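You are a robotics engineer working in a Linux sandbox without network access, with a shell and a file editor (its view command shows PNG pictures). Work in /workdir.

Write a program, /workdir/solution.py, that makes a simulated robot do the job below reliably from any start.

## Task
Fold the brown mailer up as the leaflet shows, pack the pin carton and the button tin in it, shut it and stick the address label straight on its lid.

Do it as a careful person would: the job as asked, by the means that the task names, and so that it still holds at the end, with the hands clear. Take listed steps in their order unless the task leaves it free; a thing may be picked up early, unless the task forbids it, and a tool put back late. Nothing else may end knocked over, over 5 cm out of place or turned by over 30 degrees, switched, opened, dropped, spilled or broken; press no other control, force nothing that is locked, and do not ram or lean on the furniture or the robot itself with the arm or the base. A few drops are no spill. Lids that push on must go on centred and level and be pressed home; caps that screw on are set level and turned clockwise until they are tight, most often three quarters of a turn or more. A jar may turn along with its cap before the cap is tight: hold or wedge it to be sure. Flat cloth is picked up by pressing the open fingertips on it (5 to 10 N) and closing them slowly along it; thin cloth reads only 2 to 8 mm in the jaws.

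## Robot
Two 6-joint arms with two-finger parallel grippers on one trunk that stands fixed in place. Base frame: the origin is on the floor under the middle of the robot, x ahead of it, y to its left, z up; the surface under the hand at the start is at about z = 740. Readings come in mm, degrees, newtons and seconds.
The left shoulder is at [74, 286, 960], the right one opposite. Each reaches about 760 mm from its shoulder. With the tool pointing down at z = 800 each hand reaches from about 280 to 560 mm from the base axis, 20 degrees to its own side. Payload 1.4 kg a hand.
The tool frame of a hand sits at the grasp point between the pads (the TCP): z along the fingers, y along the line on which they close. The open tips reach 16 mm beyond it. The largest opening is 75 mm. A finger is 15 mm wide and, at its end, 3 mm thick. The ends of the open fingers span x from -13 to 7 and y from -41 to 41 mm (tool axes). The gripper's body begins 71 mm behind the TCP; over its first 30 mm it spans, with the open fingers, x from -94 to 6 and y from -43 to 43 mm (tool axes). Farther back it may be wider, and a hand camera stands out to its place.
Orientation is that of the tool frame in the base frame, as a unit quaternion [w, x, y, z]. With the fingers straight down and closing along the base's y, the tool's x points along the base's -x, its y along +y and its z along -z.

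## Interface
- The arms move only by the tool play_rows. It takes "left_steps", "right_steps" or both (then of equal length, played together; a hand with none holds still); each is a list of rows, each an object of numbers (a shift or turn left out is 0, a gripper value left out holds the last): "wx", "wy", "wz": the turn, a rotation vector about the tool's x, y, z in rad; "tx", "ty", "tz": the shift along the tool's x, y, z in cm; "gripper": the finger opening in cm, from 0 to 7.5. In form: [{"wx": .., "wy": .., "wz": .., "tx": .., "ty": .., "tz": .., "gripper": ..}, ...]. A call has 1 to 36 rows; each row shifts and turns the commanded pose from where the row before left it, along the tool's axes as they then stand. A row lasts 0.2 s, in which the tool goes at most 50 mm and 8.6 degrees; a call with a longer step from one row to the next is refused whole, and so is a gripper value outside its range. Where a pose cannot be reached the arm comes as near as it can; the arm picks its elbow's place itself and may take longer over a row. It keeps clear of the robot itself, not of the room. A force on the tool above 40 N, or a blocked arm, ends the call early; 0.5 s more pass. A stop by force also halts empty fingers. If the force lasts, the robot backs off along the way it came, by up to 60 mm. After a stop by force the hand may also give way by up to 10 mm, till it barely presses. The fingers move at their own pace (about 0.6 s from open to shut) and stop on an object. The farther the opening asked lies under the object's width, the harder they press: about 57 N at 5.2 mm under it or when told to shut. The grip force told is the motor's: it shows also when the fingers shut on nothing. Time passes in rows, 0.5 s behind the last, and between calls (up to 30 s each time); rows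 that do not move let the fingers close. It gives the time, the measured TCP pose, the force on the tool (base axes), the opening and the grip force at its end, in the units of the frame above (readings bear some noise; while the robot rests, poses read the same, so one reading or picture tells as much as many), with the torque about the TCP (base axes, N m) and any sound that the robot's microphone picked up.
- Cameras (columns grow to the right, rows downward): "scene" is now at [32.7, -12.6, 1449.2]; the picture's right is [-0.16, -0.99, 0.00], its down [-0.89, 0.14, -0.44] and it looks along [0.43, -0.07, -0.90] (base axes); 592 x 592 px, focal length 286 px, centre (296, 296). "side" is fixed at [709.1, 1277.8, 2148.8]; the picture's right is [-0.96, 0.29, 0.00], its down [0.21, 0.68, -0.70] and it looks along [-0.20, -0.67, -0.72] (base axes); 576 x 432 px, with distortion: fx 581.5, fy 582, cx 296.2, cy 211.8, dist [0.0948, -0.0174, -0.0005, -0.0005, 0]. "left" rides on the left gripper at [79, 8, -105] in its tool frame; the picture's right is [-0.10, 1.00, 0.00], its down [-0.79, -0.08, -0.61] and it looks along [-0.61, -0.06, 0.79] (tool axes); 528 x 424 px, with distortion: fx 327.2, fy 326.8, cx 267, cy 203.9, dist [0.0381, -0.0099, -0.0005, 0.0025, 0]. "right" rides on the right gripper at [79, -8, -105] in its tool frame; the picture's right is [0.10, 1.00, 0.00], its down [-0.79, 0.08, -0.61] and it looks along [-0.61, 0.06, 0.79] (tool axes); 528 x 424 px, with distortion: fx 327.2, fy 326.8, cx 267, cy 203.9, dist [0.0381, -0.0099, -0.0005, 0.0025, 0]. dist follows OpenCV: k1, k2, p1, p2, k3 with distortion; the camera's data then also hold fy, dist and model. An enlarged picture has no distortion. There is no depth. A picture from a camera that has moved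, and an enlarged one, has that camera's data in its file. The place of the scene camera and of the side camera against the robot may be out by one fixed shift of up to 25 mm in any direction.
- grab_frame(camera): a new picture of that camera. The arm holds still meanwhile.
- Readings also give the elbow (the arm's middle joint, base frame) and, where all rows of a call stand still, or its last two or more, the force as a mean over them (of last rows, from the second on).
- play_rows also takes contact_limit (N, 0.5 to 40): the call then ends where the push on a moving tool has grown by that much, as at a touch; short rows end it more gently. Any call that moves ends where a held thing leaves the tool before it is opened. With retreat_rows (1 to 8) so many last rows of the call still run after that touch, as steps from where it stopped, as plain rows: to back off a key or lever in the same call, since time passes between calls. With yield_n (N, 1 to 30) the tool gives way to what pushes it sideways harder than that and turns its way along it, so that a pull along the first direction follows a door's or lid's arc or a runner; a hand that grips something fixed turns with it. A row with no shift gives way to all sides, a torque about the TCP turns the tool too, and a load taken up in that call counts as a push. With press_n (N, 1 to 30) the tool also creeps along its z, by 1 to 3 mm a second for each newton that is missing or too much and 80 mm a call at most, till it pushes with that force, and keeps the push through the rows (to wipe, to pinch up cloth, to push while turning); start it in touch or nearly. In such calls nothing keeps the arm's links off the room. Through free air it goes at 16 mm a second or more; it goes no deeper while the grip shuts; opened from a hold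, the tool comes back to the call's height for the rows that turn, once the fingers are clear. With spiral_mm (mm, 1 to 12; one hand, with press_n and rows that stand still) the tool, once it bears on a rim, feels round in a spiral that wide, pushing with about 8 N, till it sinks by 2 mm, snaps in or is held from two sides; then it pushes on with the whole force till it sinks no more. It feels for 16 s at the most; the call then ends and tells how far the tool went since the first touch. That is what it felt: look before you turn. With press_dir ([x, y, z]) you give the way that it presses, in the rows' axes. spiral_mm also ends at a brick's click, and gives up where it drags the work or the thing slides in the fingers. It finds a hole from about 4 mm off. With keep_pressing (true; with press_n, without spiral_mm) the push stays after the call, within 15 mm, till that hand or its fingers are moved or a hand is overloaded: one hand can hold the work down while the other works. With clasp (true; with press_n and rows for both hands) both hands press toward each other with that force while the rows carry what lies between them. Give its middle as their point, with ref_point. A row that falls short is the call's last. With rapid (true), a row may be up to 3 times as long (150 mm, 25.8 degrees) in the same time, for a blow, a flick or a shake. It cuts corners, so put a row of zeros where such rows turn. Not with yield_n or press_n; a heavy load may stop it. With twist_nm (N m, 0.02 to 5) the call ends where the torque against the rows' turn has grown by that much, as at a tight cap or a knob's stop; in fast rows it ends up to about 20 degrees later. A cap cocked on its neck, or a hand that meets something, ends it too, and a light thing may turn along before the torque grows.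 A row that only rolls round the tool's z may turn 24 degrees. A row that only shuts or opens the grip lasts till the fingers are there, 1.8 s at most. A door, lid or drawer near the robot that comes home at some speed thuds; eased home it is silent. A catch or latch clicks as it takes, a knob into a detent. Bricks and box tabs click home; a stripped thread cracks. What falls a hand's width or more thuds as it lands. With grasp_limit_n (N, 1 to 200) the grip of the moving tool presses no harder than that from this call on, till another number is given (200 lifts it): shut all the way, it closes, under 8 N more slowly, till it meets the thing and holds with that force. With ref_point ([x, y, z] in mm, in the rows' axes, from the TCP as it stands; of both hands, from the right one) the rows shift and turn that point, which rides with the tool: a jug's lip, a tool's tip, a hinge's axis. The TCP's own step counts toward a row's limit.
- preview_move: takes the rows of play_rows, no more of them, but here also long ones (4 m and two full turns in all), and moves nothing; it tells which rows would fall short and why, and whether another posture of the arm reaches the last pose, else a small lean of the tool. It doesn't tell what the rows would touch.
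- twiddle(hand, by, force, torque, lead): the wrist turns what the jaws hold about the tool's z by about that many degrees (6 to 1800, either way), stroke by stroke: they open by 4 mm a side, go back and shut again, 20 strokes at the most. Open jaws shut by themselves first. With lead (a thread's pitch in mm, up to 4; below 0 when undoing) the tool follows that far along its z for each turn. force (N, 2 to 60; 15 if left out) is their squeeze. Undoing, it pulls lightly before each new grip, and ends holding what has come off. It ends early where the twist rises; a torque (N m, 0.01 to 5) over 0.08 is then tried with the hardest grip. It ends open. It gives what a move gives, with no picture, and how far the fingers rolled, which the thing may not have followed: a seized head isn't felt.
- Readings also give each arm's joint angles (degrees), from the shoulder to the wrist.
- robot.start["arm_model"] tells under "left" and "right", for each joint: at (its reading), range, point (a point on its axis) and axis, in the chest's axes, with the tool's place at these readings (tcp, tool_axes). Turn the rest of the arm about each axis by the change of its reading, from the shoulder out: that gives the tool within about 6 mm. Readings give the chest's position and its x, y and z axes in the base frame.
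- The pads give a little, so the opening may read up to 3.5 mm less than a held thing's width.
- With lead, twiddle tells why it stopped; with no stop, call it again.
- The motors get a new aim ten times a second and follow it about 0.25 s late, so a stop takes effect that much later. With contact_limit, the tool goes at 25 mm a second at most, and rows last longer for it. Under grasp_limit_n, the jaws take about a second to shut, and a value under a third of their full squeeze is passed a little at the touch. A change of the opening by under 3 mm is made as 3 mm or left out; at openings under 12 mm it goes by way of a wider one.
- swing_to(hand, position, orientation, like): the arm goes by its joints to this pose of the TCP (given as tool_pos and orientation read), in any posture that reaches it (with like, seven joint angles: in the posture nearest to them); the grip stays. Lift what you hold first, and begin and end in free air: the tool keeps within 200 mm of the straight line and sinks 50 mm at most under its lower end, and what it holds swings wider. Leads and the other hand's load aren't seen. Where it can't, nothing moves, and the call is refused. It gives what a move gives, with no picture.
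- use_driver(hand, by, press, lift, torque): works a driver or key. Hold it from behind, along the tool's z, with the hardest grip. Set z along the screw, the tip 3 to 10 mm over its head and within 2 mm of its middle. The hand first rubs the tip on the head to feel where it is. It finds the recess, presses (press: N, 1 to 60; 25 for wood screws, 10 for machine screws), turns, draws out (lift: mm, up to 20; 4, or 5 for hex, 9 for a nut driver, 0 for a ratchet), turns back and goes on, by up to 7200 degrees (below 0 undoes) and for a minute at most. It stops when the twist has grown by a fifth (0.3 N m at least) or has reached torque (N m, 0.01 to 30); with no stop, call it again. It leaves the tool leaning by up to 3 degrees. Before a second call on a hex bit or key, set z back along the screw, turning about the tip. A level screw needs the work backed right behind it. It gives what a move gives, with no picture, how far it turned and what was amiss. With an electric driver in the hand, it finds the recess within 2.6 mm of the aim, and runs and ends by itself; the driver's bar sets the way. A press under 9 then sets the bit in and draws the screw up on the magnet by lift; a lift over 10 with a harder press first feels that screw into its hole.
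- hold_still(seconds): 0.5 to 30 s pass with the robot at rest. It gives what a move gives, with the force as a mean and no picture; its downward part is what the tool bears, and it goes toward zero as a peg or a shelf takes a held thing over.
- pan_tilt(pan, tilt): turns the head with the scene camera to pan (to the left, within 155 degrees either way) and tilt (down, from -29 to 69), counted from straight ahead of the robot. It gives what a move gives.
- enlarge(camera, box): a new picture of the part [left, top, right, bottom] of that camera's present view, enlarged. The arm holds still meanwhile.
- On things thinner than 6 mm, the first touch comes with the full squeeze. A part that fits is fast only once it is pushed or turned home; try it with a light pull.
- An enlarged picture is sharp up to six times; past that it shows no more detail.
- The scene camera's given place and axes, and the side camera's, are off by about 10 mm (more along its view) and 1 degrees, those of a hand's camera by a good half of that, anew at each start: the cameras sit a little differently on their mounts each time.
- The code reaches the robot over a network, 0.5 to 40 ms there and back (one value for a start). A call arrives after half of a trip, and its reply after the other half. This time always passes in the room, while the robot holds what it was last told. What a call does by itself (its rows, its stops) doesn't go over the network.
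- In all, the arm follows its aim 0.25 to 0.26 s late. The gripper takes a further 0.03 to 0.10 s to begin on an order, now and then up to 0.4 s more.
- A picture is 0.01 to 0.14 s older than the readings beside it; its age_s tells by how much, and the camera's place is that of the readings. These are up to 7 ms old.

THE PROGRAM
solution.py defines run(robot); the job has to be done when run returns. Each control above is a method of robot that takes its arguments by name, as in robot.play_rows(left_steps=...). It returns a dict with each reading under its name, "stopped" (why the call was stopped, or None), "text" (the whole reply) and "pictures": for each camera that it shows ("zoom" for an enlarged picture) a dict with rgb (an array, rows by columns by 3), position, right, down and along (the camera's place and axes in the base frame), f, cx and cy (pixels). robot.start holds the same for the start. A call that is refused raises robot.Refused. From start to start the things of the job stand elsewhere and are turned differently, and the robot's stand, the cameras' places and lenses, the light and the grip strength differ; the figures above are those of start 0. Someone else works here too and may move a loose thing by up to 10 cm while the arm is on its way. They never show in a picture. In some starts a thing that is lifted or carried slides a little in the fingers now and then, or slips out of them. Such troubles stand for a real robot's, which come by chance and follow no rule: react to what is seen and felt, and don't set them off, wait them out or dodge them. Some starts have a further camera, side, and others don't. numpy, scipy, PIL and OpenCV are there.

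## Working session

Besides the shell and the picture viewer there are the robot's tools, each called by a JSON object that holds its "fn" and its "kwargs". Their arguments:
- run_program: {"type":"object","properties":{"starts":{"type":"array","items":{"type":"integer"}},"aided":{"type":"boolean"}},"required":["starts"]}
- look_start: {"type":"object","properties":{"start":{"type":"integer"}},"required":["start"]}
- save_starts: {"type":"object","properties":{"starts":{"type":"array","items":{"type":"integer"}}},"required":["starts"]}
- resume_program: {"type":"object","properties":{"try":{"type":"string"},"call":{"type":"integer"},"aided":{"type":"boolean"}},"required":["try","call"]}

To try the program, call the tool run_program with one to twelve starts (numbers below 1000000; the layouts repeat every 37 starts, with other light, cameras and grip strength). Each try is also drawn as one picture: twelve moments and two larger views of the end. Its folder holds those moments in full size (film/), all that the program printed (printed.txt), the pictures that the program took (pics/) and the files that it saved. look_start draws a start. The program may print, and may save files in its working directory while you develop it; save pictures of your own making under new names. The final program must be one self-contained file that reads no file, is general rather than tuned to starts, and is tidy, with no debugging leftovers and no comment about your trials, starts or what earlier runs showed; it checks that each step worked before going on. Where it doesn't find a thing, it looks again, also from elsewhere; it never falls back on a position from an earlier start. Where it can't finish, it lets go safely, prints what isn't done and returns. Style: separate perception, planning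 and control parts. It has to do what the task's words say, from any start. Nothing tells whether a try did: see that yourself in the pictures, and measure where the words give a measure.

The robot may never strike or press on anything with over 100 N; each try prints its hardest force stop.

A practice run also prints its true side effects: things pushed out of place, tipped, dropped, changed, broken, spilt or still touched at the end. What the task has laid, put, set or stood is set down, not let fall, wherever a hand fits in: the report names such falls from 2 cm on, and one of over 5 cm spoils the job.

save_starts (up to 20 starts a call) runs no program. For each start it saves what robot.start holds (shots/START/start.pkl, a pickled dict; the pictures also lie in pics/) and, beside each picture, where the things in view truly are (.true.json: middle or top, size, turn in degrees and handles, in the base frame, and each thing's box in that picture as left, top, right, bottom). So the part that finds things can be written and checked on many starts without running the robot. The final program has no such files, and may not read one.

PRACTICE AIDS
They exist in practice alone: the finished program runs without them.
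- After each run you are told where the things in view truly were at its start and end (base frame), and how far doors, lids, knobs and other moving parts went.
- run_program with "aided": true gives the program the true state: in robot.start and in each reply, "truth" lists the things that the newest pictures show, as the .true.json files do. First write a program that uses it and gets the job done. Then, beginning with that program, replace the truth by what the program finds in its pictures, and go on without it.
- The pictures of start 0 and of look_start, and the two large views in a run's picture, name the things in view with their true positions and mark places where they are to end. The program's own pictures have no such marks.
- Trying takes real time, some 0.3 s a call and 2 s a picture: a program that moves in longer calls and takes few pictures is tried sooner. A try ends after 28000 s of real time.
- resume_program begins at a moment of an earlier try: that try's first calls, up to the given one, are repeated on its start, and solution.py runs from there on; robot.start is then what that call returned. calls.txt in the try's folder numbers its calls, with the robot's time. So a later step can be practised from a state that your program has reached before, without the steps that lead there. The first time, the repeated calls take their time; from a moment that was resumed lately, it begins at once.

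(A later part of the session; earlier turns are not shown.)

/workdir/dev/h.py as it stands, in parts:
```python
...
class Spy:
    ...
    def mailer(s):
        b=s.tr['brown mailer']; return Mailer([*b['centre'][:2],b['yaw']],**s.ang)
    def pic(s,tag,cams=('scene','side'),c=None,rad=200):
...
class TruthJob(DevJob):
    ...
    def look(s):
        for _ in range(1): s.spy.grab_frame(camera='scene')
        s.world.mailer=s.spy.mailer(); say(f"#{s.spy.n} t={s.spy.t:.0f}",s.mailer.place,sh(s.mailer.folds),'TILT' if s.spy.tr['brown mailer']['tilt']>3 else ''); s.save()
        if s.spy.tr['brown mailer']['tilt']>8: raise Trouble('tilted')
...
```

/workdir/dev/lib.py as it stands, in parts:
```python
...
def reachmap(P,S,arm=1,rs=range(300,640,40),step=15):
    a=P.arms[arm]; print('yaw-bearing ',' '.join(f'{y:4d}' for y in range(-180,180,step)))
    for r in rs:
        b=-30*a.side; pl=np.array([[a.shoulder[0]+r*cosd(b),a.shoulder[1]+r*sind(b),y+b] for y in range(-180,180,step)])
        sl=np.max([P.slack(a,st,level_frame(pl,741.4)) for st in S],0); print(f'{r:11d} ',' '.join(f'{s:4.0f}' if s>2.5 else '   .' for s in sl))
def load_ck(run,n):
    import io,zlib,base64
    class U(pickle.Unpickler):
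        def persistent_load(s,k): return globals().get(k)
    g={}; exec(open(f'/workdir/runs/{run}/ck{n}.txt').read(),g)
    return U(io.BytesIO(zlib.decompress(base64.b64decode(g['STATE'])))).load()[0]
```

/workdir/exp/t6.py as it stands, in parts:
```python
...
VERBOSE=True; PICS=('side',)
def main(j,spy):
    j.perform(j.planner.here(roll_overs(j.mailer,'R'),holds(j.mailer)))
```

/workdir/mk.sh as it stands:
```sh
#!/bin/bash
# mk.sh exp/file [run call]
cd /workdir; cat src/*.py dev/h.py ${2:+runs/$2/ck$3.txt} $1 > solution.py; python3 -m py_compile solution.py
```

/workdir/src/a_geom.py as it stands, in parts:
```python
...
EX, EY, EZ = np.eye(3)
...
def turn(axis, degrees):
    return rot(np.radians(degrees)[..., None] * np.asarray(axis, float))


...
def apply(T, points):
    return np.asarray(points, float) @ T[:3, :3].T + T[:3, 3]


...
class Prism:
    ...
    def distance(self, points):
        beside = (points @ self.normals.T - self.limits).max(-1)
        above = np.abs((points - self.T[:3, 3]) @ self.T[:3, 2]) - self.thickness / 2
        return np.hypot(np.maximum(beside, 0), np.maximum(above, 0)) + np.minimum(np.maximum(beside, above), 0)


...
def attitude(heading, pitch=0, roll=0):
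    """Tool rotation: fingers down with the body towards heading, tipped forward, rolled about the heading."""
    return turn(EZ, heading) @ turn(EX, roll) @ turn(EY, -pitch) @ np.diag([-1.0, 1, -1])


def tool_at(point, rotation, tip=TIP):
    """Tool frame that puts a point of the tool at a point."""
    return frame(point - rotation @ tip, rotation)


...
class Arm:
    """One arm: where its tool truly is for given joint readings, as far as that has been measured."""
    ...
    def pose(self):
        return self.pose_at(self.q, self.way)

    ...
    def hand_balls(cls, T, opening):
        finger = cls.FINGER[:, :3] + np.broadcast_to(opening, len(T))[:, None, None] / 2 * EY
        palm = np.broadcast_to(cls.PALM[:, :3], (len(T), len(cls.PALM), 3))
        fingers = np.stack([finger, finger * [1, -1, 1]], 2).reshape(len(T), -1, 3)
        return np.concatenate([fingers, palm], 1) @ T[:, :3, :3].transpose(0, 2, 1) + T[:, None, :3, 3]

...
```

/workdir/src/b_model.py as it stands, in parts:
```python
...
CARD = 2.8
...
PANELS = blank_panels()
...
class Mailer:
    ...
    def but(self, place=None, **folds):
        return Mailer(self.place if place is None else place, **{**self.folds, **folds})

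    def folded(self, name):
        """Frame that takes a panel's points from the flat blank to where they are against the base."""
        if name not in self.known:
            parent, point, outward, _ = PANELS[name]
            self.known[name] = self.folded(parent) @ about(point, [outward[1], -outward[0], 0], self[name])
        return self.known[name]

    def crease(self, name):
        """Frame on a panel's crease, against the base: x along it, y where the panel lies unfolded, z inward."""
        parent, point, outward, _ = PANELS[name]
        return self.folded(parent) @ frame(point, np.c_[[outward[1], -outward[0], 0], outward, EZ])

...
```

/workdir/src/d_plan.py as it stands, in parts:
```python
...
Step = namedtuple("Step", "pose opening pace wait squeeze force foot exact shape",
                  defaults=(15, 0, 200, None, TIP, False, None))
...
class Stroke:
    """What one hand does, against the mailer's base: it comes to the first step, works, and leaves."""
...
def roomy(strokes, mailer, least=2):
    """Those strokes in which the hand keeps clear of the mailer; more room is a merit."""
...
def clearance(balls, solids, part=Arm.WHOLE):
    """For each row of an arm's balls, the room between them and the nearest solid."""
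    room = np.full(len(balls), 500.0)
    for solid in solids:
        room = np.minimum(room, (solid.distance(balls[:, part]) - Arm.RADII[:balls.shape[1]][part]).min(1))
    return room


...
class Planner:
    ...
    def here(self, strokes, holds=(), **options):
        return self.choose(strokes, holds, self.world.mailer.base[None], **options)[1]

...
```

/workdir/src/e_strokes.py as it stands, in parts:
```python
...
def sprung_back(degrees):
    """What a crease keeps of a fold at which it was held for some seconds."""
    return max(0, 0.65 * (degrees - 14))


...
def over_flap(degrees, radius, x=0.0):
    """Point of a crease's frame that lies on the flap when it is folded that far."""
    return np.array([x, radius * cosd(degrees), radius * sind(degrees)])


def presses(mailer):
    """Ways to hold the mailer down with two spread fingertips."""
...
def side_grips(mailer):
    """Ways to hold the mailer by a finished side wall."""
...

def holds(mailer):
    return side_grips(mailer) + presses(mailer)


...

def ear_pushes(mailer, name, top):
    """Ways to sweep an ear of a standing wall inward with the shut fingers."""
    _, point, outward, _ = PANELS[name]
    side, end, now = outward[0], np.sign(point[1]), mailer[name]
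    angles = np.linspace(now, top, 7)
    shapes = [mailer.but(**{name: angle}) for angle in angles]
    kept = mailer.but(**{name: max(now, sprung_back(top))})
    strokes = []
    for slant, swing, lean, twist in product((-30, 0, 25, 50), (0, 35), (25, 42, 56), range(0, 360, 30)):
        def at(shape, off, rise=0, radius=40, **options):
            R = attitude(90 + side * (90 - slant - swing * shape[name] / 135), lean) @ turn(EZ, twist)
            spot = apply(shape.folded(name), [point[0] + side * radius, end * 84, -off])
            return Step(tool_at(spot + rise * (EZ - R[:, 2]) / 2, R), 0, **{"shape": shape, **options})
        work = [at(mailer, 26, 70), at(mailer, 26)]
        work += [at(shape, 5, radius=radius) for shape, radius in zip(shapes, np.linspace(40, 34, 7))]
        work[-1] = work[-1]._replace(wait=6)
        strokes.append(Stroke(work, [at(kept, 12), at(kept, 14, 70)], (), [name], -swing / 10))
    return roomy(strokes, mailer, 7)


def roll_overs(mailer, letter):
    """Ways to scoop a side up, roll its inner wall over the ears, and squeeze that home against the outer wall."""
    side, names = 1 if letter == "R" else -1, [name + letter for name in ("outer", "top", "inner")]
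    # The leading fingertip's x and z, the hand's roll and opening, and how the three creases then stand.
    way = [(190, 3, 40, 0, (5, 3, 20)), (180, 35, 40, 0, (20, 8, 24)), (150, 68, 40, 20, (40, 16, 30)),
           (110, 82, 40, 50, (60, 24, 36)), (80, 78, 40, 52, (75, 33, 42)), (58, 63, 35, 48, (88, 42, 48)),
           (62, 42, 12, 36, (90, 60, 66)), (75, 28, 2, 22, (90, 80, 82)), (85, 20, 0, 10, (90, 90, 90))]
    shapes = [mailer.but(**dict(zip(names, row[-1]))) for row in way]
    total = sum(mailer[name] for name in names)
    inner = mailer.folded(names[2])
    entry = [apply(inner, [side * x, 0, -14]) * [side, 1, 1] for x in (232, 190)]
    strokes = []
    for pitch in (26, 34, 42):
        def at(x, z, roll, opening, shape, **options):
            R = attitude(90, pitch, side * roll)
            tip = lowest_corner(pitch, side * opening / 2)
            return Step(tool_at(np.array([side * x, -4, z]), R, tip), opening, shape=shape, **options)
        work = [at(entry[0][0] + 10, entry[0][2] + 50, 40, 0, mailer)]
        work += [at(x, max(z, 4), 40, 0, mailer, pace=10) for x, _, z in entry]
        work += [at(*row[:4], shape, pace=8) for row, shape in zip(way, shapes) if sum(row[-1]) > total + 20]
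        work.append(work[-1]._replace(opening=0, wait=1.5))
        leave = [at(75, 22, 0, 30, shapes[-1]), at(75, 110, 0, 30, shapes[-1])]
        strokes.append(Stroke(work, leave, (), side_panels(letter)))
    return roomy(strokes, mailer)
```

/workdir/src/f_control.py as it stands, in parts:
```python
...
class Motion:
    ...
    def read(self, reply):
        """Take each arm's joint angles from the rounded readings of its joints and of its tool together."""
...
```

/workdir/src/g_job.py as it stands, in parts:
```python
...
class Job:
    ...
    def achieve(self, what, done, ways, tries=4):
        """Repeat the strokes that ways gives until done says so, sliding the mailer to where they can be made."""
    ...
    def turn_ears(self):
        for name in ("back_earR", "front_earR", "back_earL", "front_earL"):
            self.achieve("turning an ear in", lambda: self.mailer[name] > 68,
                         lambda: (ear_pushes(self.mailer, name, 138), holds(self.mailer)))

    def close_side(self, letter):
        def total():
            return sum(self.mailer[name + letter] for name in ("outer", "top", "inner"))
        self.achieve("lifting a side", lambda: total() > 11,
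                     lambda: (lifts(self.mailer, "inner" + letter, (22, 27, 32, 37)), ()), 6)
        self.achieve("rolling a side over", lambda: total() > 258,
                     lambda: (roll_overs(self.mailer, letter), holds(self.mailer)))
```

View /workdir/runs/050_start28/m.png

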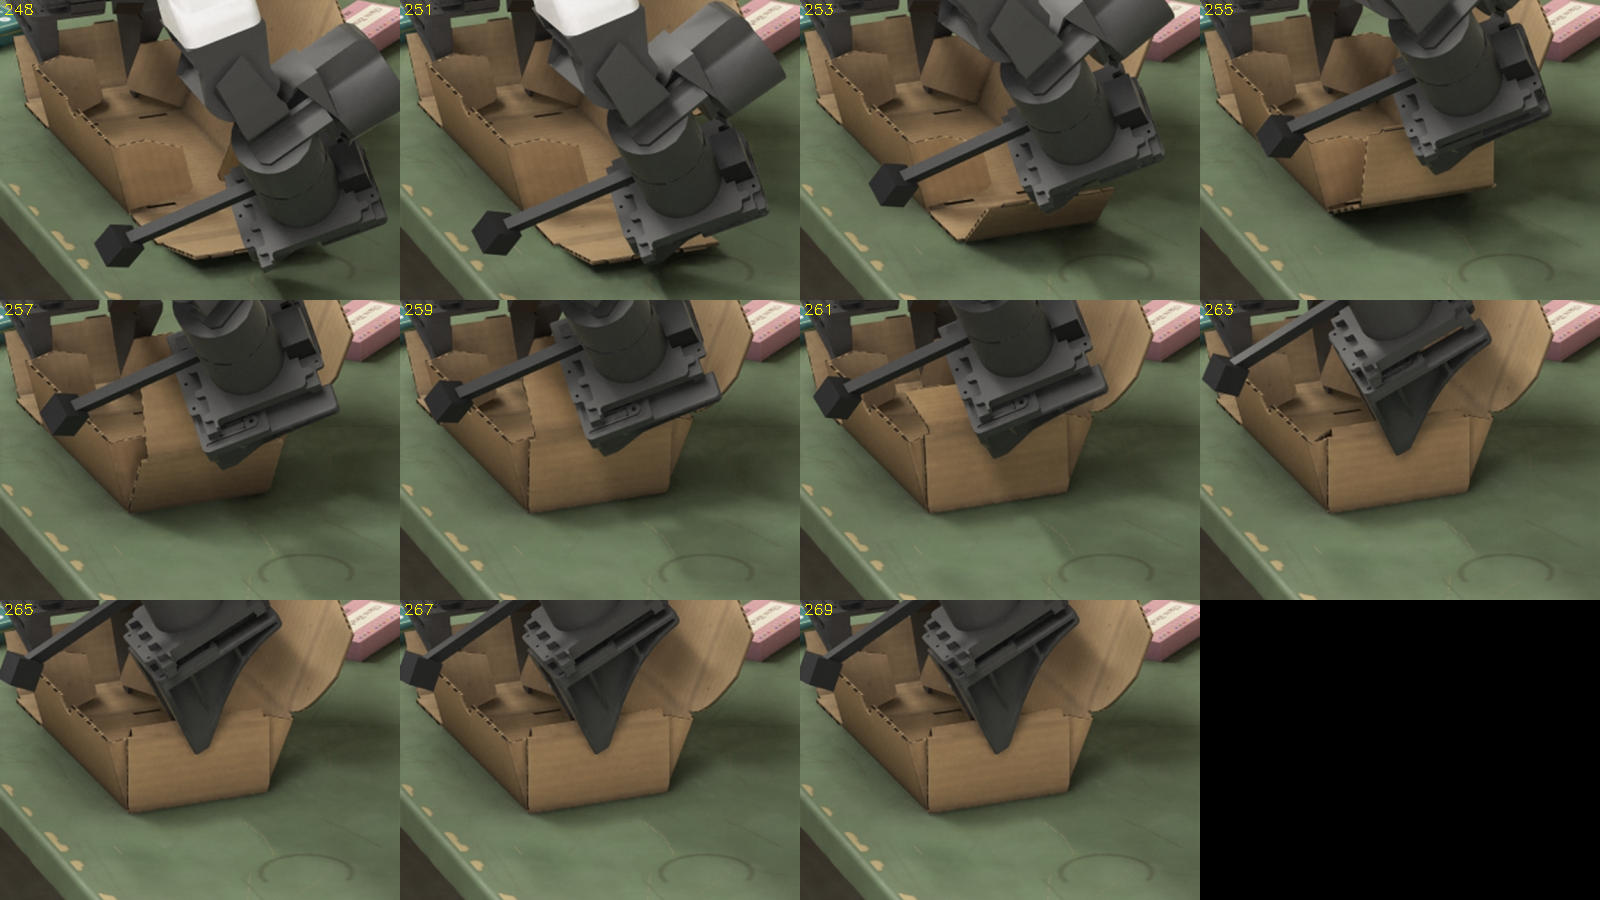

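```bash
cd /workdir && cat runs/050_start28/printed.txt | cut -c1-200; cat dev/lib.py; cat dev/flat.py; cat dev/mont.py
```

```text
  do right z=[-0.6  0.4 -0.7] at=[254.  -5.  65.] n=14 hold [-129.    0.   18.] cpu=1
    244 l tip=[-132.   -1.    7.] e=[-1. -1. -2.] F=[-0. -3.  2.] w=62/0 B=[0. 0.],0,0 
    245 l tip=[-133.   -1.    2.] e=[-1. -0.  0.] F=[ 1. -2.  3.] w=62/0 B=[0. 0.],0,0 
    246 l tip=[-134.   -1.    1.] e=[2. 1. 5.] F=[ 1. -2. 14.] w=62/0 B=[0. 0.],0,0 
    248 r tip=[235.   2.   8.] e=[-1.  1.  2.] F=[ 1. -1.  3.] w=0/41 B=[0. 0.],0,0 
    251 r tip=[210.  -1.   1.] e=[15. -2. -5.] F=[22. -7. 18.] w=0/42 B=[-1.  1.],0,0 iR=12 tR=-3
    253 r tip=[197.   2.  34.] e=[ 8.  6. -3.] F=[ 3.  1. -2.] w=0/41 B=[-7.  3.],1,0 iR=34 tR=10
    255 r tip=[169.   1.  63.] e=[ 3.  5. -1.] F=[ 3.  1. -4.] w=20/0 B=[-7.  3.],1,0 iR=44 tR=14 oR=24
    257 r tip=[138.  -1.  69.] e=[0. 3. 1.] F=[ 3. -4.  2.] w=50/0 B=[-7.  3.],1,0 iR=42 tR=9 oR=60 feR=80
    259 r tip=[106.  -1.  68.] e=[-3.  2.  5.] F=[ 4. -4.  3.] w=50/0 B=[-7.  3.],1,0 iR=40 oR=84 feR=88 beR=87
    261 r tip=[83. -1. 55.] e=[-3.  2.  4.] F=[ 4. -4.  4.] w=47/0 B=[-7.  3.],1,0 tR=26 iR=54 oR=95 feR=111 beR=103
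    263 r tip=[81.  3. 46.] e=[-6.  6.  5.] F=[ 2. -3.  3.] w=36/0 B=[-7.  3.],1,0 tR=30 iR=94 oR=89 feR=89 beR=89
    265 r tip=[84.  3. 41.] e=[-9.  6. 10.] F=[ 2. -0. 16.] w=24/15 B=[-7.  3.],1,0 iR=111
    267 r tip=[87.  4. 38.] e=[-10.   7.  15.] F=[ 1. -7. 27.] w=22/45 B=[-7.  3.],1,0 iR=115
    269 r tip=[87.  4. 38.] e=[-10.   7.  15.] F=[ 2. -8. 27.] w=22/46 B=[-7.  3.],1,0 
    271 r tip=[83.  7. 35.] e=[-14.  10.  10.] F=[-4.  0.  9.] w=31/6 B=[-7.  3.],1,0 iR=112 tR=29
   ! 272 ['stopped in row 6 (right hand): the held thing left the tool; the commanded pose is now the measured one']
    272 r tip=[96. -2. 74.] e=[-0. -0. -1.] F=[ 0.  0. -0.] w=29/0 B=[-7.  3.],1,0 iR=82 tR=17 oR=68 feR=82 beR=80
    273 r tip=[ 97.  -3. 112.] e=[-0.  0. -1.] F=[-1.  1. -3.] w=29/0 B=[-7.  3.],1,0 iR=67 tR=14 feR=79 oR=49 beR=78
    275 l tip=[-125.    0.    9.] e=[-1.  1.  7.] F=[-1. -1. -1.] w=62/0 B=[-7.  3.],1,0 
    276 l tip=[-126.   -1.   18.] e=[-2.  0.  5.] F=[ 1.  1. -3.] w=62/0 B=[-7.  3.],1,0 
    277 l tip=[-120.    0.   81.] e=[-2.  1.  5.] F=[-1.  1. -3.] w=62/0 B=[-7.  3.],1,0 
real 67 cpu 2
import sys,pickle,re,glob,json,time
for _f in sorted(glob.glob('/workdir/src/*.py')): exec(compile(open(_f).read(),_f,'exec'))
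np.set_printoptions(suppress=True,linewidth=200,precision=1,legacy="1.25")
def layout(i):
    o={}
    for f in glob.glob(f'/workdir/shots/{i}/pics/*.true.json'):
        d=json.load(open(f)); d=d if isinstance(d,list) else d.get('things',d)
        for t in d: o[t['name']]=t
    return o
def shot(i): return pickle.load(open(f'/workdir/shots/{i}/start.pkl','rb'))
def offline(i,edge=300,leaf=760):
    st=shot(i);tr=layout(i);W=World()
    for n in ('pin carton','button tin'):
        if n in tr: t=tr[n]; W.things[n]=Prism(level_frame([*t['centre'][:2],t['yaw']],748.5),rectangle(*t['size'][:2]),17)
    if 'address label' in tr: t=tr['address label']; W.things['feeder']=Prism(level_frame([*t['centre'][:2],t['yaw']],777.5)@frame([0,28,0]),rectangle(120,143),75)
    W.things['leaflet']=Prism(frame([leaf+30,30,880]),rectangle(60,420),280)
    W.edge=np.array([1,0,-float(edge)]); b=tr['brown mailer']; W.mailer=Mailer([*b['centre'][:2],b['yaw']])
    return W,Planner(W,[Arm(st,h) for h in HANDS])
def settle_plan(W,P,ways,say=True):
    for k in range(8):
        t=time.time();s,h=ways(W.mailer);p=P.here(s,h)
        if p:
            if say: print(' ok',p.arm.hand,p.stroke.poses[0][:3,2],p.stroke.poses[0][:3,3],W.mailer.place,'hold' if p.hold else '',p.hold.poses[2][:3,3] if p.hold else '',round(time.time()-t,1))
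            return p
        p,pl=P.shift(s,h)
        if say: print('   drag',p.arm.hand,pl,'lift' if (pl==W.mailer.place).all() else 'press' if p.stroke.work[-1].force is not None else 'grip',round(time.time()-t,1))
        W.mailer=(p.stroke.leave[-1].shape or W.mailer).but(pl)
    raise Trouble('drags')
def selfcheck(st,m):
    out=[]
    for s,p in zip(st.steps,Arm.hand_balls(st.poses,st.openings)):
        R=Arm.RADII[:len(p)]; sh=s.shape or m
        d=np.array([(so.distance(p)-R)+np.where((np.arange(len(p))<34)&(n in st.touches or sh.lies_flat(n)),999,0) for n,so in zip(PANELS,sh.solids)]); a,b=np.unravel_index(d.argmin(),d.shape)
        out.append(f"{d.min():.0f}:{list(PANELS)[a]}/{b}")
    return ' '.join(out)
def reachmap(P,S,arm=1,rs=range(300,640,40),step=15):
    a=P.arms[arm]; print('yaw-bearing ',' '.join(f'{y:4d}' for y in range(-180,180,step)))
    for r in rs:
        b=-30*a.side; pl=np.array([[a.shoulder[0]+r*cosd(b),a.shoulder[1]+r*sind(b),y+b] for y in range(-180,180,step)])
        sl=np.max([P.slack(a,st,level_frame(pl,741.4)) for st in S],0); print(f'{r:11d} ',' '.join(f'{s:4.0f}' if s>2.5 else '   .' for s in sl))
def load_ck(run,n):
    import io,zlib,base64
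    class U(pickle.Unpickler):
        def persistent_load(s,k): return globals().get(k)
    g={}; exec(open(f'/workdir/runs/{run}/ck{n}.txt').read(),g)
    return U(io.BytesIO(zlib.decompress(base64.b64decode(g['STATE'])))).load()[0]
import numpy as np, cv2, pickle
from scipy.spatial.transform import Rotation as Rot
from scipy.optimize import least_squares
from scipy.ndimage import map_coordinates
HALF=[(0,-111.4+10),(7,-111.4+7.5),(11,-111.4),(89.9,-111.4),(90,-109.5),(115,-108.5),(140.3,-95),(140.3,-61),(137,-57.6),None,(137,-55.6),(151.2,-55.6),(151.2,-51.5),(215.3,-49),(215.3,-38.5),None,(215.3,-19),(215.3,19),None,(215.3,38.5),(215.3,49),(151.2,51.5),(151.2,55.6),(140,55.6),None,(137,57.6),(140.3,61),(140.3,95),(115,109),(90,110.5),None,(86,115.8),(92,117.1),(100,121.1),(108,127.3),(118,138.6),(131.4,158),(131.4,193.3),(82.4,210.6),(82.4,216.6),(77.5,216.6),(77.5,247),(75.7,256),(70.5,263.5),(63,267.5),(55,268.7),(0,268.7)]
def samples(step=4):
    P=[];N=[];I=[]
    for k,(a,b) in enumerate(zip(HALF,HALF[1:])):
        if a is None or b is None: continue
        a=np.array(a,float);b=np.array(b,float);L=np.linalg.norm(b-a);d=(b-a)/L;n=np.array([d[1],-d[0]])
        m=max(1,int(L/step))
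        for t in (np.arange(m)+.5)/m:
            for s in (1,-1):
                P.append(np.r_[(a+t*(b-a))*[s,1],0]);N.append(np.r_[n*[s,1],0]);I.append(k)
    return np.array(P),np.array(N),np.array(I)
def camT(p):
    T=np.eye(4);R=np.stack([p['right'],p['down'],p['along']],1);u,_,v=np.linalg.svd(R);T[:3,:3]=u@v;T[:3,3]=p['position'];return T
def proj(p,T,P):
    c=(P-T[:3,3])@T[:3,:3];x=c[...,0]/c[...,2];y=c[...,1]/c[...,2]
    if 'dist' in p:
        k1,k2,p1,p2,k3=p['dist'];r=x*x+y*y;g=1+k1*r+k2*r*r
        g=np.where(r>2,1,g)
        x,y=x*g+2*p1*x*y+p2*(r+2*x*x),y*g+p1*(r+2*y*y)+2*p2*x*y
    return np.stack([x*p['f']+p['cx']-.5,y*p.get('fy',p['f'])+p['cy']-.5],-1)
def exp(v):
    T=np.eye(4);T[:3,:3]=Rot.from_rotvec(v[:3]).as_matrix();T[:3,3]=v[3:];return T
def log(T): return np.r_[Rot.from_matrix(T[:3,:3]).as_rotvec(),T[:3,3]]
def pose(r,h):
    T=np.eye(4); w,x,y,z=r[h+'_orientation']; T[:3,:3]=Rot.from_quat([x,y,z,w]).as_matrix(); T[:3,3]=r[h+'_tool_pos']; return T
def fit(p,B,T=None):
    T=camT(p) if T is None else T
    P,N,I=samples();P=P@B[:3,:3].T+B[:3,3];N=N@B[:3,:3].T
    im=cv2.GaussianBlur(p['rgb'].astype('f4'),(0,0),.7);H,W=im.shape[:2]
    F=im[...,0]-0.5*im[...,1];chrom=(im[...,0]-im[...,2])/(im.sum(-1)+30);rg=(im[...,0]-im[...,1])/(im.sum(-1)+30)
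    for rng in (40,30,20,12,8,5,3,3,2):
        uv=proj(p,T,P);tn=proj(p,T,P+np.cross([0,0,1],N)*.1)-uv;n=np.stack([tn[:,1],-tn[:,0]],1);n/=np.linalg.norm(n,axis=1)[:,None]
        sc=np.sum((proj(p,T,P+N*.1)-uv)*n,1)*10;n*=np.sign(sc)[:,None];sc=abs(sc)
        s=np.arange(-rng-1,rng+1.01,.5);Q=uv[:,None]+s[None,:,None]*n[:,None]
        f=map_coordinates(F,[Q[...,1],Q[...,0]],order=1,cval=np.nan);g=np.nan_to_num(f[:,:-2]-f[:,2:])
        o=Q[:,1:-1]+5*n[:,None]; g=g*(map_coordinates(im[...,1]-im[...,2],[o[...,1],o[...,0]],order=1)>8)
        k=np.clip(g.argmax(1),1,g.shape[1]-2);i=np.arange(len(k));a,b,c=g[i,k-1],g[i,k],g[i,k+1]
        off=s[k+1]+.5*np.clip((a-c)/(2*(a-2*b+c)-1e-6),-1,1);ok=(b>7)&(((P-T[:3,3])@T[:3,2])>20)
        tg=uv+off[:,None]*n
        r=least_squares(lambda v:np.r_[np.sum((proj(p,T@exp(v),P[ok])-tg[ok])*n[ok],1)],np.zeros(6),x_scale=[.01]*3+[3]*3,loss='cauchy',f_scale=rng/6)
        T=T@exp(r.x)
    res=-r.fun/sc[ok]
    return T,I[ok],res,r.fun,(np.sum(N*(T[:3,3]-P),1)>0)[ok]
import sys,cv2,numpy as np
def mont(files,out,cols=3,w=None,labels=None):
    ims=[cv2.imread(f) if isinstance(f,str) else f for f in files]
    W=w or max(i.shape[1] for i in ims)
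    ims=[cv2.resize(i,(W,int(i.shape[0]*W/i.shape[1])),interpolation=cv2.INTER_AREA if W<i.shape[1] else cv2.INTER_CUBIC) for i in ims]
    H=max(i.shape[0] for i in ims)
    rows=(len(ims)+cols-1)//cols
    M=np.zeros((rows*H,cols*W,3),np.uint8)
    for k,i in enumerate(ims):
        r,c=divmod(k,cols); M[r*H:r*H+i.shape[0],c*W:(c+1)*W]=i
        lab=labels[k] if labels else ('/'.join(files[k].split('/')[-3:]) if isinstance(files[k],str) else str(k))
        cv2.putText(M,lab,(c*W+3,r*H+14),cv2.FONT_HERSHEY_SIMPLEX,0.45,(0,255,255),1)
    cv2.imwrite(out,M)
if __name__=='__main__':
    mont(sys.argv[4:],sys.argv[1],int(sys.argv[2]),int(sys.argv[3]))
```

```bash
cd /workdir && grep -h '^#' runs/047_start28/printed.txt runs/049_start28/printed.txt | cut -c1-200
```

```text
#87 t=266 [ 508.   -1. -140.] front=41 back=32 iL=43 
#99 t=303 [ 514.   -5. -142.] front=41 back=80 iL=43 
#108 t=330 [531.   3. 171.] front=40 back=76 iL=43 
#119 t=362 [530.   9. 171.] front=81 back=75 iL=43 
#132 t=394 [548.   7. 173.] front=80 back=77 beR=54 wR=9 iL=43 
#141 t=417 [548.   7. 173.] front=80 back=77 beR=54 wR=9 iL=43 
#148 t=442 [581.  10. 158.] front=80 back=80 beR=54 wR=12 iL=43 
#159 t=468 [ 485.    1. -120.] front=79 back=76 beR=54 wR=12 iL=43 
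#168 t=501 [ 485.    1. -120.] front=79 back=67 beR=77 wR=12 iL=42 
#177 t=534 [ 485.    1. -120.] front=77 back=67 beR=77 feR=83 wR=12 iL=42 
#108 t=330 [532.   1. 171.] front=41 back=76 iL=43 
#118 t=361 [531.   8. 171.] front=82 back=76 iL=43 
#134 t=396 [435.   1. -90.] front=79 back=73 iL=43 
#144 t=437 [435.   1. -90.] front=79 back=69 beR=78 iL=43 
#152 t=466 [435.   1. -90.] front=72 back=69 beR=78 feR=79 iL=43 
#162 t=506 [435.   1. -90.] front=72 back=67 beR=78 feR=79 iL=43 beL=73 
#171 t=539 [436.   1. -90.] front=76 back=67 beR=78 feR=79 iL=43 beL=73 feL=78 
#185 t=580 [435.   7. -90.] front=76 back=67 beR=78 feR=79 iL=43 beL=73 feL=77 
#199 t=621 [435.  12. -90.] front=76 back=67 beR=78 feR=79 iL=43 beL=73 feL=77 
#213 t=662 [435.  18. -90.] front=76 back=67 iR=7 beR=77 feR=79 iL=43 beL=73 feL=77 
#227 t=702 [432.  24. -89.] front=76 back=68 iR=12 beR=77 feR=79 iL=43 beL=73 feL=77 
#241 t=744 [433.  34. -90.] front=76 back=68 iR=14 beR=77 feR=78 iL=43 beL=73 feL=77 
#251 t=780 [436.  39. -89.] front=75 back=68 oR=48 tR=22 iR=62 beR=78 feR=79 iL=42 beL=72 feL=77 
#260 t=808 [445.  43. -85.] front=82 back=61 oR=51 tR=22 iR=62 beR=95 feR=80 iL=42 beL=72 feL=77 
#269 t=836 [451.  38. -84.] front=82 back=60 oR=53 tR=22 iR=62 beR=100 feR=80 iL=42 beL=72 feL=77 
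#278 t=865 [453.  36. -84.] front=82 back=60 oR=52 tR=24 iR=62 beR=98 feR=80 iL=42 beL=72 feL=77 
```

```bash
cd /workdir && cp -r src old/src_c4 && python3 - <<'E'
s=open('src/e_strokes.py').read()
a=s.index('def ear_pushes'); b=s.index('def roll_overs')
s=s[:a]+'''def pushes(mailer, name, top, spots, wait=6):
    """Ways to push a standing flap on with the shut fingertips, at one of the spots (along the crease, out from it)."""
    C, now = mailer.crease(name), mailer[name]
    angles = np.r_[np.linspace(now, top, 7), np.linspace(top, max(now, sprung_back(top) - 12), 4)[1:]]
    shapes = [mailer.but(**{name: angle}) for angle in angles]
    normals = np.array([C[:3, :3] @ over_flap(angle + 90, 1) for angle in angles])
    strokes = []
    for heading, lean, swing, twist in product(range(0, 360, 24), (25, 40, 55), (0, 35), range(0, 360, 40)):
        R = turn(C[:3, 0], swing * (angles - now) / (top - now)) @ attitude(heading, lean) @ turn(EZ, twist)
        facing = np.einsum("nij,ni->nj", R, normals)
        for x, radius in spots if facing[:, 2].min() > 0.05 else ():
            def at(i, off=0, rise=0, **options):
                off += CARD / 2 + np.abs(facing[i]) @ [6.5, 3, 0]
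                spot = apply(C, over_flap(angles[i], radius, x)) - off * normals[i] + rise * (EZ - R[i, :, 2]) / 2
                return Step(tool_at(spot, R[i]), 0, shape=shapes[i], **options)
            work = [at(0, 20, 70), at(0, 20)] + [at(i) for i in range(6)] + [at(6, wait=wait)]
            strokes.append(Stroke(work, [at(7), at(8), at(9, 7), at(9, 9, 70)], (), [name], -swing / 10))
    return roomy(strokes, mailer, 6)


def wall_pushes(mailer, name, top):
    return pushes(mailer, name, top, [(x, 42) for x in (-55, 0, 55)])


def ear_pushes(mailer, name, top):
    """The ear is pushed low down, where that does not bend its wall back."""
    return pushes(mailer, name, top, [(-12 * np.sign(mailer.crease(name)[2, 0]), 37)])


'''+s[b:]
open('src/e_strokes.py','w').write(s)
E
cat > /tmp/a.py <<'E'
exec(open('/workdir/dev/lib.py').read())
d=load_ck('047_start28',99); P=d['planner']; W=d['world']; print(W.mailer.place)
for name,m in (('back',W.mailer),('front',W.mailer.but(back=90,front=60))):
    W.mailer=m
    t=time.time(); S=wall_pushes(m,name,168); print(name,len(S),time.time()-t)
    reachmap(P,S[::2],step=20)
    t=time.time();p=P.here(S,holds(m)); print(p and (p.arm.hand,p.stroke.poses[0][:3,2],p.hold.poses[2][:3,3]),time.time()-t)
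E
python3 /tmp/a.py
```

```text
[ 514.   -5. -142.]
back 77 5.265601396560669
yaw-bearing  -180 -160 -140 -120 -100  -80  -60  -40  -20    0   20   40   60   80  100  120  140  160
        300    30   28    8    .    .    .    .    .   18   30   35   36   36   34   11   33   32   32
        340    30   31    5    .    .    .    .    .   18   35   35   36   37   35   11   32   32   33
        380    32   32    .    .    .    .    .    .   17   35   35   37   35   35   15   32   36   33
        420    34   32    .    .    .    .    .    .   16   35   35   39   36   35   20   32   43   34
        460    35   32    .    .    .    .    .    .   12   35   37   40   37   36   26   32   45   35
        500    36   32    .    .    .    .    .    .    3   35   44   42   42   37   30   34   47   36
        540    38   27    .    .    .    .    .    .    .   36   46   45   51   38   29   43   50   42
        580    39    4    .    .    .    .    .    .    .   36   47   46   58   40   29   39   52   49
        620    40    .    .    .    .    .    .    .    .   22   49   48   47   42   23   39   54   51
('right', array([-0.7, -0.5, -0.6]), array([-50. ,  -3.9,  17.8])) 0.3572869300842285
front 276 2.2515690326690674
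yaw-bearing  -180 -160 -140 -120 -100  -80  -60  -40  -20    0   20   40   60   80  100  120  140  160
        300    40   42   45   45   33   36   40   42   43   32   25    3    .    .    .    .   18   35
        340    40   51   50   50   35   36   45   47   47   33   22    .    .    .    .    .   15   35
        380    39   52   50   50   35   34   48   50   47   33   19    .    .    .    .    .   11   35
        420    40   53   53   50   36   39   49   53   47   34   19    .    .    .    .    .    3   35
        460    41   54   61   54   43   48   52   54   47   34   10    .    .    .    .    .    .   35
        500    43   54   64   60   51   53   54   55   48   35    9    .    .    .    .    .    .   34
        540    44   57   63   60   59   56   58   55   49   34    .    .    .    .    .    .    .   13
        580    45   61   63   59   58   57   59   59   48   35    .    .    .    .    .    .    .    4
        620    41   57   57   56   56   54   58   60   49   35    .    .    .    .    .    .    .    .
('left', array([ 0.2,  0.6, -0.8]), array([126.9,  -3.3,  17.8])) 0.35158443450927734
```

```bash
cd /workdir && python3 - <<'E'
s=open('src/e_strokes.py').read()
s=s.replace('''def holds(mailer):
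    return side_grips(mailer) + presses(mailer)
''','''def with_holds(mailer, strokes):
    """The strokes, and the ways in which the other hand can hold the mailer without meeting what they fold."""
    shapes = {step.shape for stroke in strokes[:1] for step in stroke.steps if step.shape}
    moved = [solid for shape in shapes for name, solid in zip(PANELS, shape.solids)
             if not np.allclose(shape.folded(name), mailer.folded(name))]
    options = side_grips(mailer) + presses(mailer)
    held = [hold.work[-1] for hold in options]
    room = clearance(Arm.hand_balls(np.array([step.pose for step in held]), [step.opening for step in held]), moved)
    return strokes, [hold for hold, each in zip(options, room) if each > 8]
''')
open('src/e_strokes.py','w').write(s)
s=open('src/g_job.py').read()
s=s.replace("(ear_pushes(self.mailer, name, 138), holds(self.mailer))","with_holds(self.mailer, ear_pushes(self.mailer, name, 145))")
s=s.replace("(roll_overs(self.mailer, letter), holds(self.mailer))","with_holds(self.mailer, roll_overs(self.mailer, letter))")
open('src/g_job.py','w').write(s)
E
cat > exp/t8.py <<'E'
JOB=TruthJob
def once(j,ways):
    n=[0]; p=j.perform
    def done():
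        return n[0]>0
    def perform(plan):
        p(plan)
        if plan.stroke in S[0]: n[0]+=1
    S=[None]
    def w():
        s,h=ways(); S[0]=s; return s,h
    j.perform=perform; sv=j.save
    def save():
        del j.perform,j.save; sv(); j.perform=perform; j.save=save
    j.save=save
    try: j.achieve('x',done,w)
    finally: del j.perform,j.save
def main(j,spy):
    global VERBOSE
    VERBOSE=True
    once(j,lambda:with_holds(j.mailer,wall_pushes(j.mailer,'back',168))); spy.pic('b')
    VERBOSE=False
    for i in range(2): spy.hold_still(seconds=15); j.look()
    once(j,lambda:with_holds(j.mailer,wall_pushes(j.mailer,'front',168))); spy.pic('f')
E
python3 - <<'E'
s=open('/workdir/exp/t8.py').read()
a=s.index('def once'); b=s.index('def main')
open('/workdir/dev/h.py','a').write(s[a:b]); open('/workdir/exp/t8.py','w').write(s[:a]+s[b:])
E
./mk.sh exp/t8.py 047_start28 99
```

```text
(no output)
```

{"fn": "resume_program", "kwargs": {"try": "047_start28", "call": 99, "aided": true}}

```text
start 28: the program ran to its end; ended at 428 s after 41 calls; force stops 0; side effects: none; picture: runs/051_start28/film.png
truly, at the start (base frame, mm): brown mailer middle [403.0, -1.0, 741.0], turned -98.0 degrees; pin carton middle [676.0, 223.0, 748.0], turned -140.0 degrees; brown mailer inside top [406.0, -2.0, 743.0], turned -98.0 degrees; button tin middle [388.0, 336.0, 748.0], turned 18.0 degrees; address label middle [608.0, -337.0, 815.0], turned -78.0 degrees; brown mailer right front ear middle [307.0, -103.0, 741.0], turned to -0.0 degrees (shut 90.0, open 0.0); brown mailer left front ear middle [337.0, 122.0, 741.0], turned to -0.0 degrees (shut 90.0, open 0.0); brown mailer right outer wall middle [386.0, -123.0, 741.0], turned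 to -0.0 degrees (shut 90.0, open 0.0); brown mailer left wall top middle [423.0, 152.0, 741.0], turned to 0.0 degrees (shut 90.0, open 0.0); brown mailer left inner wall middle [427.0, 184.0, 741.0], turned to 0.0 degrees (shut 90.0, open 0.0); brown mailer left outer wall middle [419.0, 120.0, 741.0], turned to -0.0 degrees (shut 90.0, open 0.0); brown mailer right wall top middle [382.0, -155.0, 741.0], turned to 0.0 degrees (shut 90.0, open 0.0); brown mailer front wall middle [321.0, 10.0, 741.0], turned to -0.0 degrees (shut 90.0, open 0.0); brown mailer right inner wall middle [378.0, -186.0, 741.0], turned to 0.0 degrees (shut 90.0, open 0.0); brown mailer right back ear middle [468.0, -125.0, 741.0], turned to 0.0 degrees (shut 90.0, open 0.0); brown mailer left back ear middle [498.0, 101.0, 741.0], turned to 0.0 degrees (shut 90.0, open 0.0)
truly, at the end (base frame, mm): brown mailer middle [495.0, -11.0, 742.0], turned -115.0 degrees; pin carton middle [676.0, 223.0, 748.0], turned -140.0 degrees; brown mailer inside top [499.0, -13.0, 743.0], turned -115.0 degrees; button tin middle [388.0, 336.0, 748.0], turned 18.0 degrees; address label middle [608.0, -337.0, 815.0], turned -78.0 degrees; brown mailer right inner wall middle [415.0, -180.0, 741.0], turned to 0.0 degrees (shut 90.0, open 0.0); brown mailer right wall top middle [429.0, -151.0, 742.0], turned to -0.0 degrees (shut 90.0, open 0.0); brown mailer right outer wall middle [443.0, -122.0, 742.0], turned to -0.0 degrees (shut 90.0, open 0.0); brown mailer right back ear middle [501.0, -140.0, 768.0], turned to -1.1 degrees (shut 90.0, open 0.0); brown mailer right lid wing middle [523.0, -139.0, 850.0], turned to -0.6 degrees (shut 90.0, open 0.0); brown mailer right front ear middle [381.0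, -83.0, 762.0], turned to 1.1 degrees (shut 90.0, open 0.0); brown mailer lid middle [567.0, -45.0, 849.0], turned to 0.5 degrees (shut 90.0, open 0.0); brown mailer back wall middle [550.0, -37.0, 770.0], turned to 76.4 degrees (shut 90.0, open 0.0); brown mailer front wall middle [428.0, 20.0, 762.0], turned to 46.3 degrees (shut 90.0, open 0.0); brown mailer tuck flap middle [583.0, -53.0, 925.0], turned to -0.0 degrees (shut 90.0, open 0.0); label feeder middle [648.0, -329.0, 777.0], turned -78.0 degrees
truly, parts that move: brown mailer right front ear turns from 90 (shut) to 0 (open) degrees: -0 at the start, -0 to 1.1 on the way, 1.1 at the end; brown mailer left front ear turns from 90 (shut) to 0 (open) degrees: -0 at the start, -0 to -0 on the way, -0 at the end; brown mailer right outer wall turns from 90 (shut) to 0 (open) degrees: -0 at the start, -0 to 0.8 on the way, -0 at the end; brown mailer left wall top turns from 90 (shut) to 0 (open) degrees: 0 at the start, 0 to 1 on the way, 1 at the end; brown mailer left inner wall turns from 90 (shut) to 0 (open) degrees: 0 at the start, 0 to 0 on the way, 0 at the end; brown mailer left outer wall turns from 90 (shut) to 0 (open) degrees: -0 at the start, -0 to 0.4 on the way, 0 at the end; brown mailer right wall top turns from 90 (shut) to 0 (open) degrees: 0 at the start, 0 to 1.3 on the way, -0 at the end; brown mailer front wall turns from 90 (shut) to 0 (open) degrees: -0 at the start, -0 to 73.2 on the way, 46.3 at the end
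  do right z=[-0.7 -0.5 -0.6] at=[ 89. 113. 101.] n=13  cpu=6
    101 r tip=[54. 90. 39.] e=[-1.  1.  3.] F=[ 4. -4.  1.] w=0/40 B=[0. 0.],0,0 
    102 r tip=[55. 69. 37.] e=[-0. -0. -2.] F=[-4.  4. -3.] w=0/39 B=[0. 0.],0,0 
    103 r tip=[54. 69. 41.] e=[ 1. -1. -2.] F=[-4.  4. -3.] w=0/39 B=[-2. -9.],-3,0 
    104 r tip=[51. 70. 41.] e=[ 1. -0. -1.] F=[-5.  3. -3.] w=0/40 B=[ -3. -17.],-7,0 
    105 r tip=[51. 68. 38.] e=[ 1. -0. -1.] F=[-5.  3. -3.] w=0/39 B=[ -5. -24.],-9,0 
    106 r tip=[51. 67. 32.] e=[1. 1. 0.] F=[-1.  1.  0.] w=0/40 B=[ -7. -29.],-11,0 
    107 r tip=[50. 66. 27.] e=[-0.  0.  3.] F=[0. 1. 3.] w=0/40 B=[ -9. -34.],-13,0 
    108 r tip=[51. 64. 16.] e=[-0.  1.  2.] F=[ 1. -0.  3.] w=0/39 B=[-10. -35.],-14,0 
    109 r tip=[47. 74. 29.] e=[-1. -0. -2.] F=[-1. -1. -4.] w=0/40 B=[-10. -35.],-14,0 
    110 r tip=[44. 90. 39.] e=[-1. -1. -2.] F=[-0.  0. -3.] w=0/40 B=[-10. -35.],-14,0 
    111 r tip=[ 37. 117.  43.] e=[-0. -1.  2.] F=[ 5. -3.  1.] w=0/40 B=[-10. -35.],-14,0 
    112 r tip=[ 54. 141.  94.] e=[-1. -1. -3.] F=[-2.  1. -3.] w=0/40 B=[-10. -35.],-14,0 
#113 t=339 [ 500.   29. -156.] front=41 back=80 iL=43 
#119 t=355 [ 500.   29. -156.] front=41 back=80 iL=43 
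#121 t=370 [ 500.   29. -156.] front=41 back=80 iL=43 
  do right z=[-0.8 -0.1 -0.6] at=[190.  69.  92.] n=25  cpu=10
#129 t=394 [ 454.    6. -103.] front=41 back=78 iL=43 
  do left z=[ 0.3  0.8 -0.6] at=[ -13. -144.   71.] n=13 hold [175.  -0.  18.] cpu=11
#138 t=428 [ 495.  -11. -115.] front=46 back=76 iL=43 
real 104 cpu 11
```

```bash
cd /workdir && cat > /tmp/a.py <<'E'
exec(open('/workdir/dev/lib.py').read())
d=load_ck('047_start28',99); P=d['planner']; W=d['world']; m=W.mailer
S=wall_pushes(m,'back',168)
shapes={st.shape for st in S[0].steps}
moved = [solid for shape in shapes for name, solid in zip(PANELS, shape.solids) if not np.allclose(shape.folded(name), m.folded(name))]
H=presses(m)
held=[h.work[-1] for h in H]
room = clearance(Arm.hand_balls(np.array([step.pose for step in held]), [step.opening for step in held]), moved)
for i in np.argsort(-room)[:8]: print(room[i],held[i].pose[:3,3],held[i].pose[:3,2])
E
python3 /tmp/a.py
```

```text
-14.042698348924919 [125.   -3.9  17.8] [ 0.   0.6 -0.8]
-14.55653317269346 [128.9  -0.   17.8] [-0.6  0.  -0.8]
-14.71968798124371 [-128.9    0.    17.8] [ 0.6  0.  -0.8]
-15.36982678437069 [126.9  -3.3  17.8] [-0.3  0.5 -0.8]
-16.510828911012506 [122.9  -3.6  17.7] [-0.1 -0.1 -1. ]
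-16.688139169223636 [125.    0.   18.3] [ 0.   0.4 -0.9]
-16.8378510673427 [-128.3   -1.9   17.8] [ 0.5  0.3 -0.8]
-17.005425216333542 [128.3  -1.9  17.8] [-0.5  0.3 -0.8]
```

View /workdir/runs/051_start28/film.png

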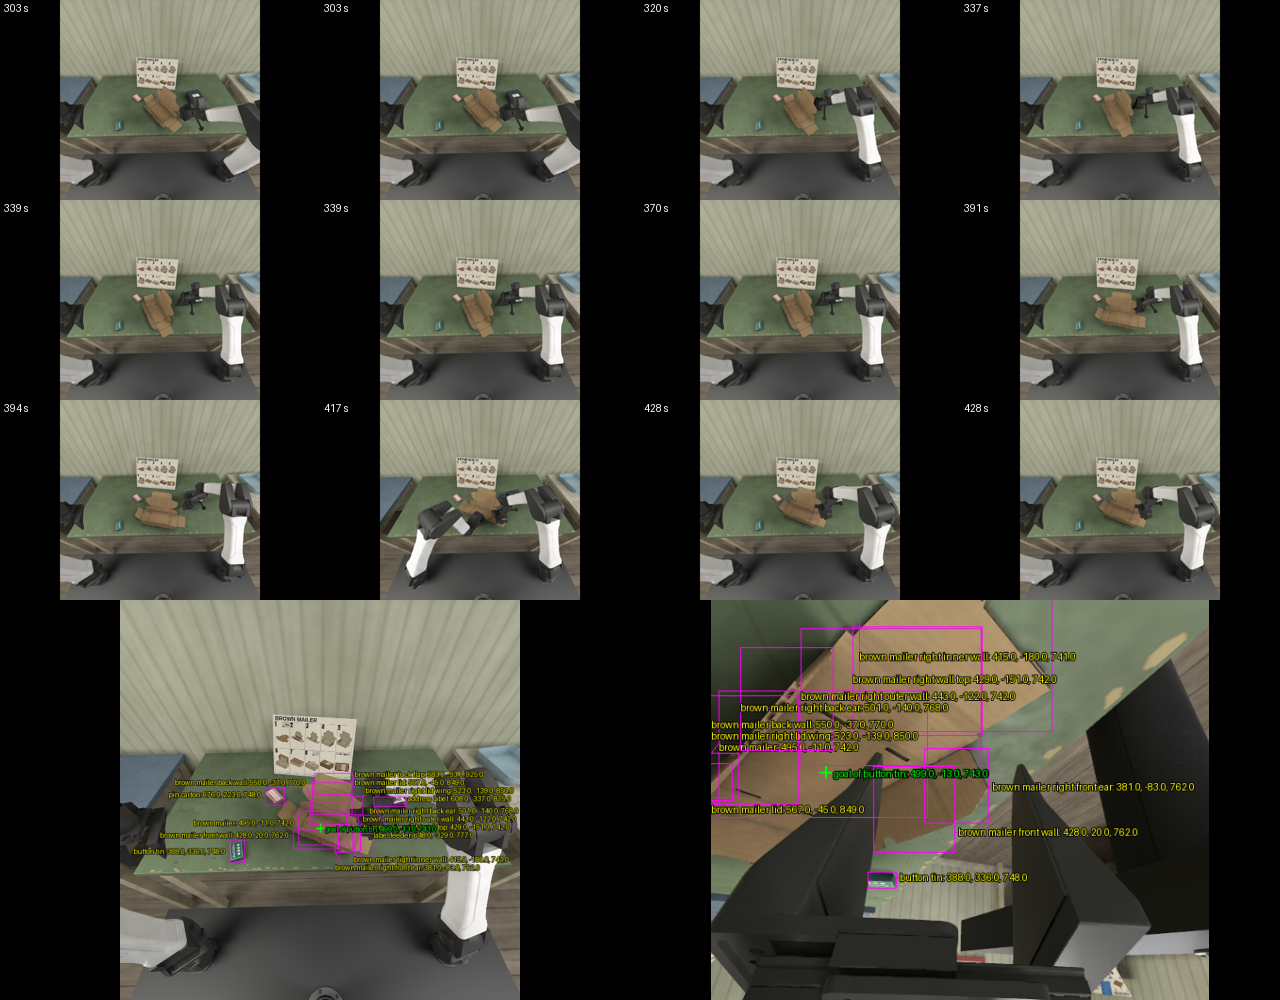

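```bash
cd /workdir && cat >> /tmp/a.py <<'E'
B=Arm.hand_balls(np.array([step.pose for step in held]), [step.opening for step in held])
for i in range(len(H)):
    if held[i].pose[0,3]>160:
        dd=np.min([s.distance(B[i]) for s in moved],0)-Arm.RADII[:B.shape[1]]
        print(room[i],held[i].pose[:3,3],held[i].pose[:3,2],dd.argmin(),B[i][dd.argmin()])
E
python3 /tmp/a.py | tail -n +9; cat > exp/t8.py <<'E'
JOB=TruthJob
def main(j,spy):
    global VERBOSE
    VERBOSE=True
    once(j,lambda:with_holds(j.mailer,wall_pushes(j.mailer,'front',168)))
E
./mk.sh exp/t8.py 051_start28 129
```

```text
(no output)
```

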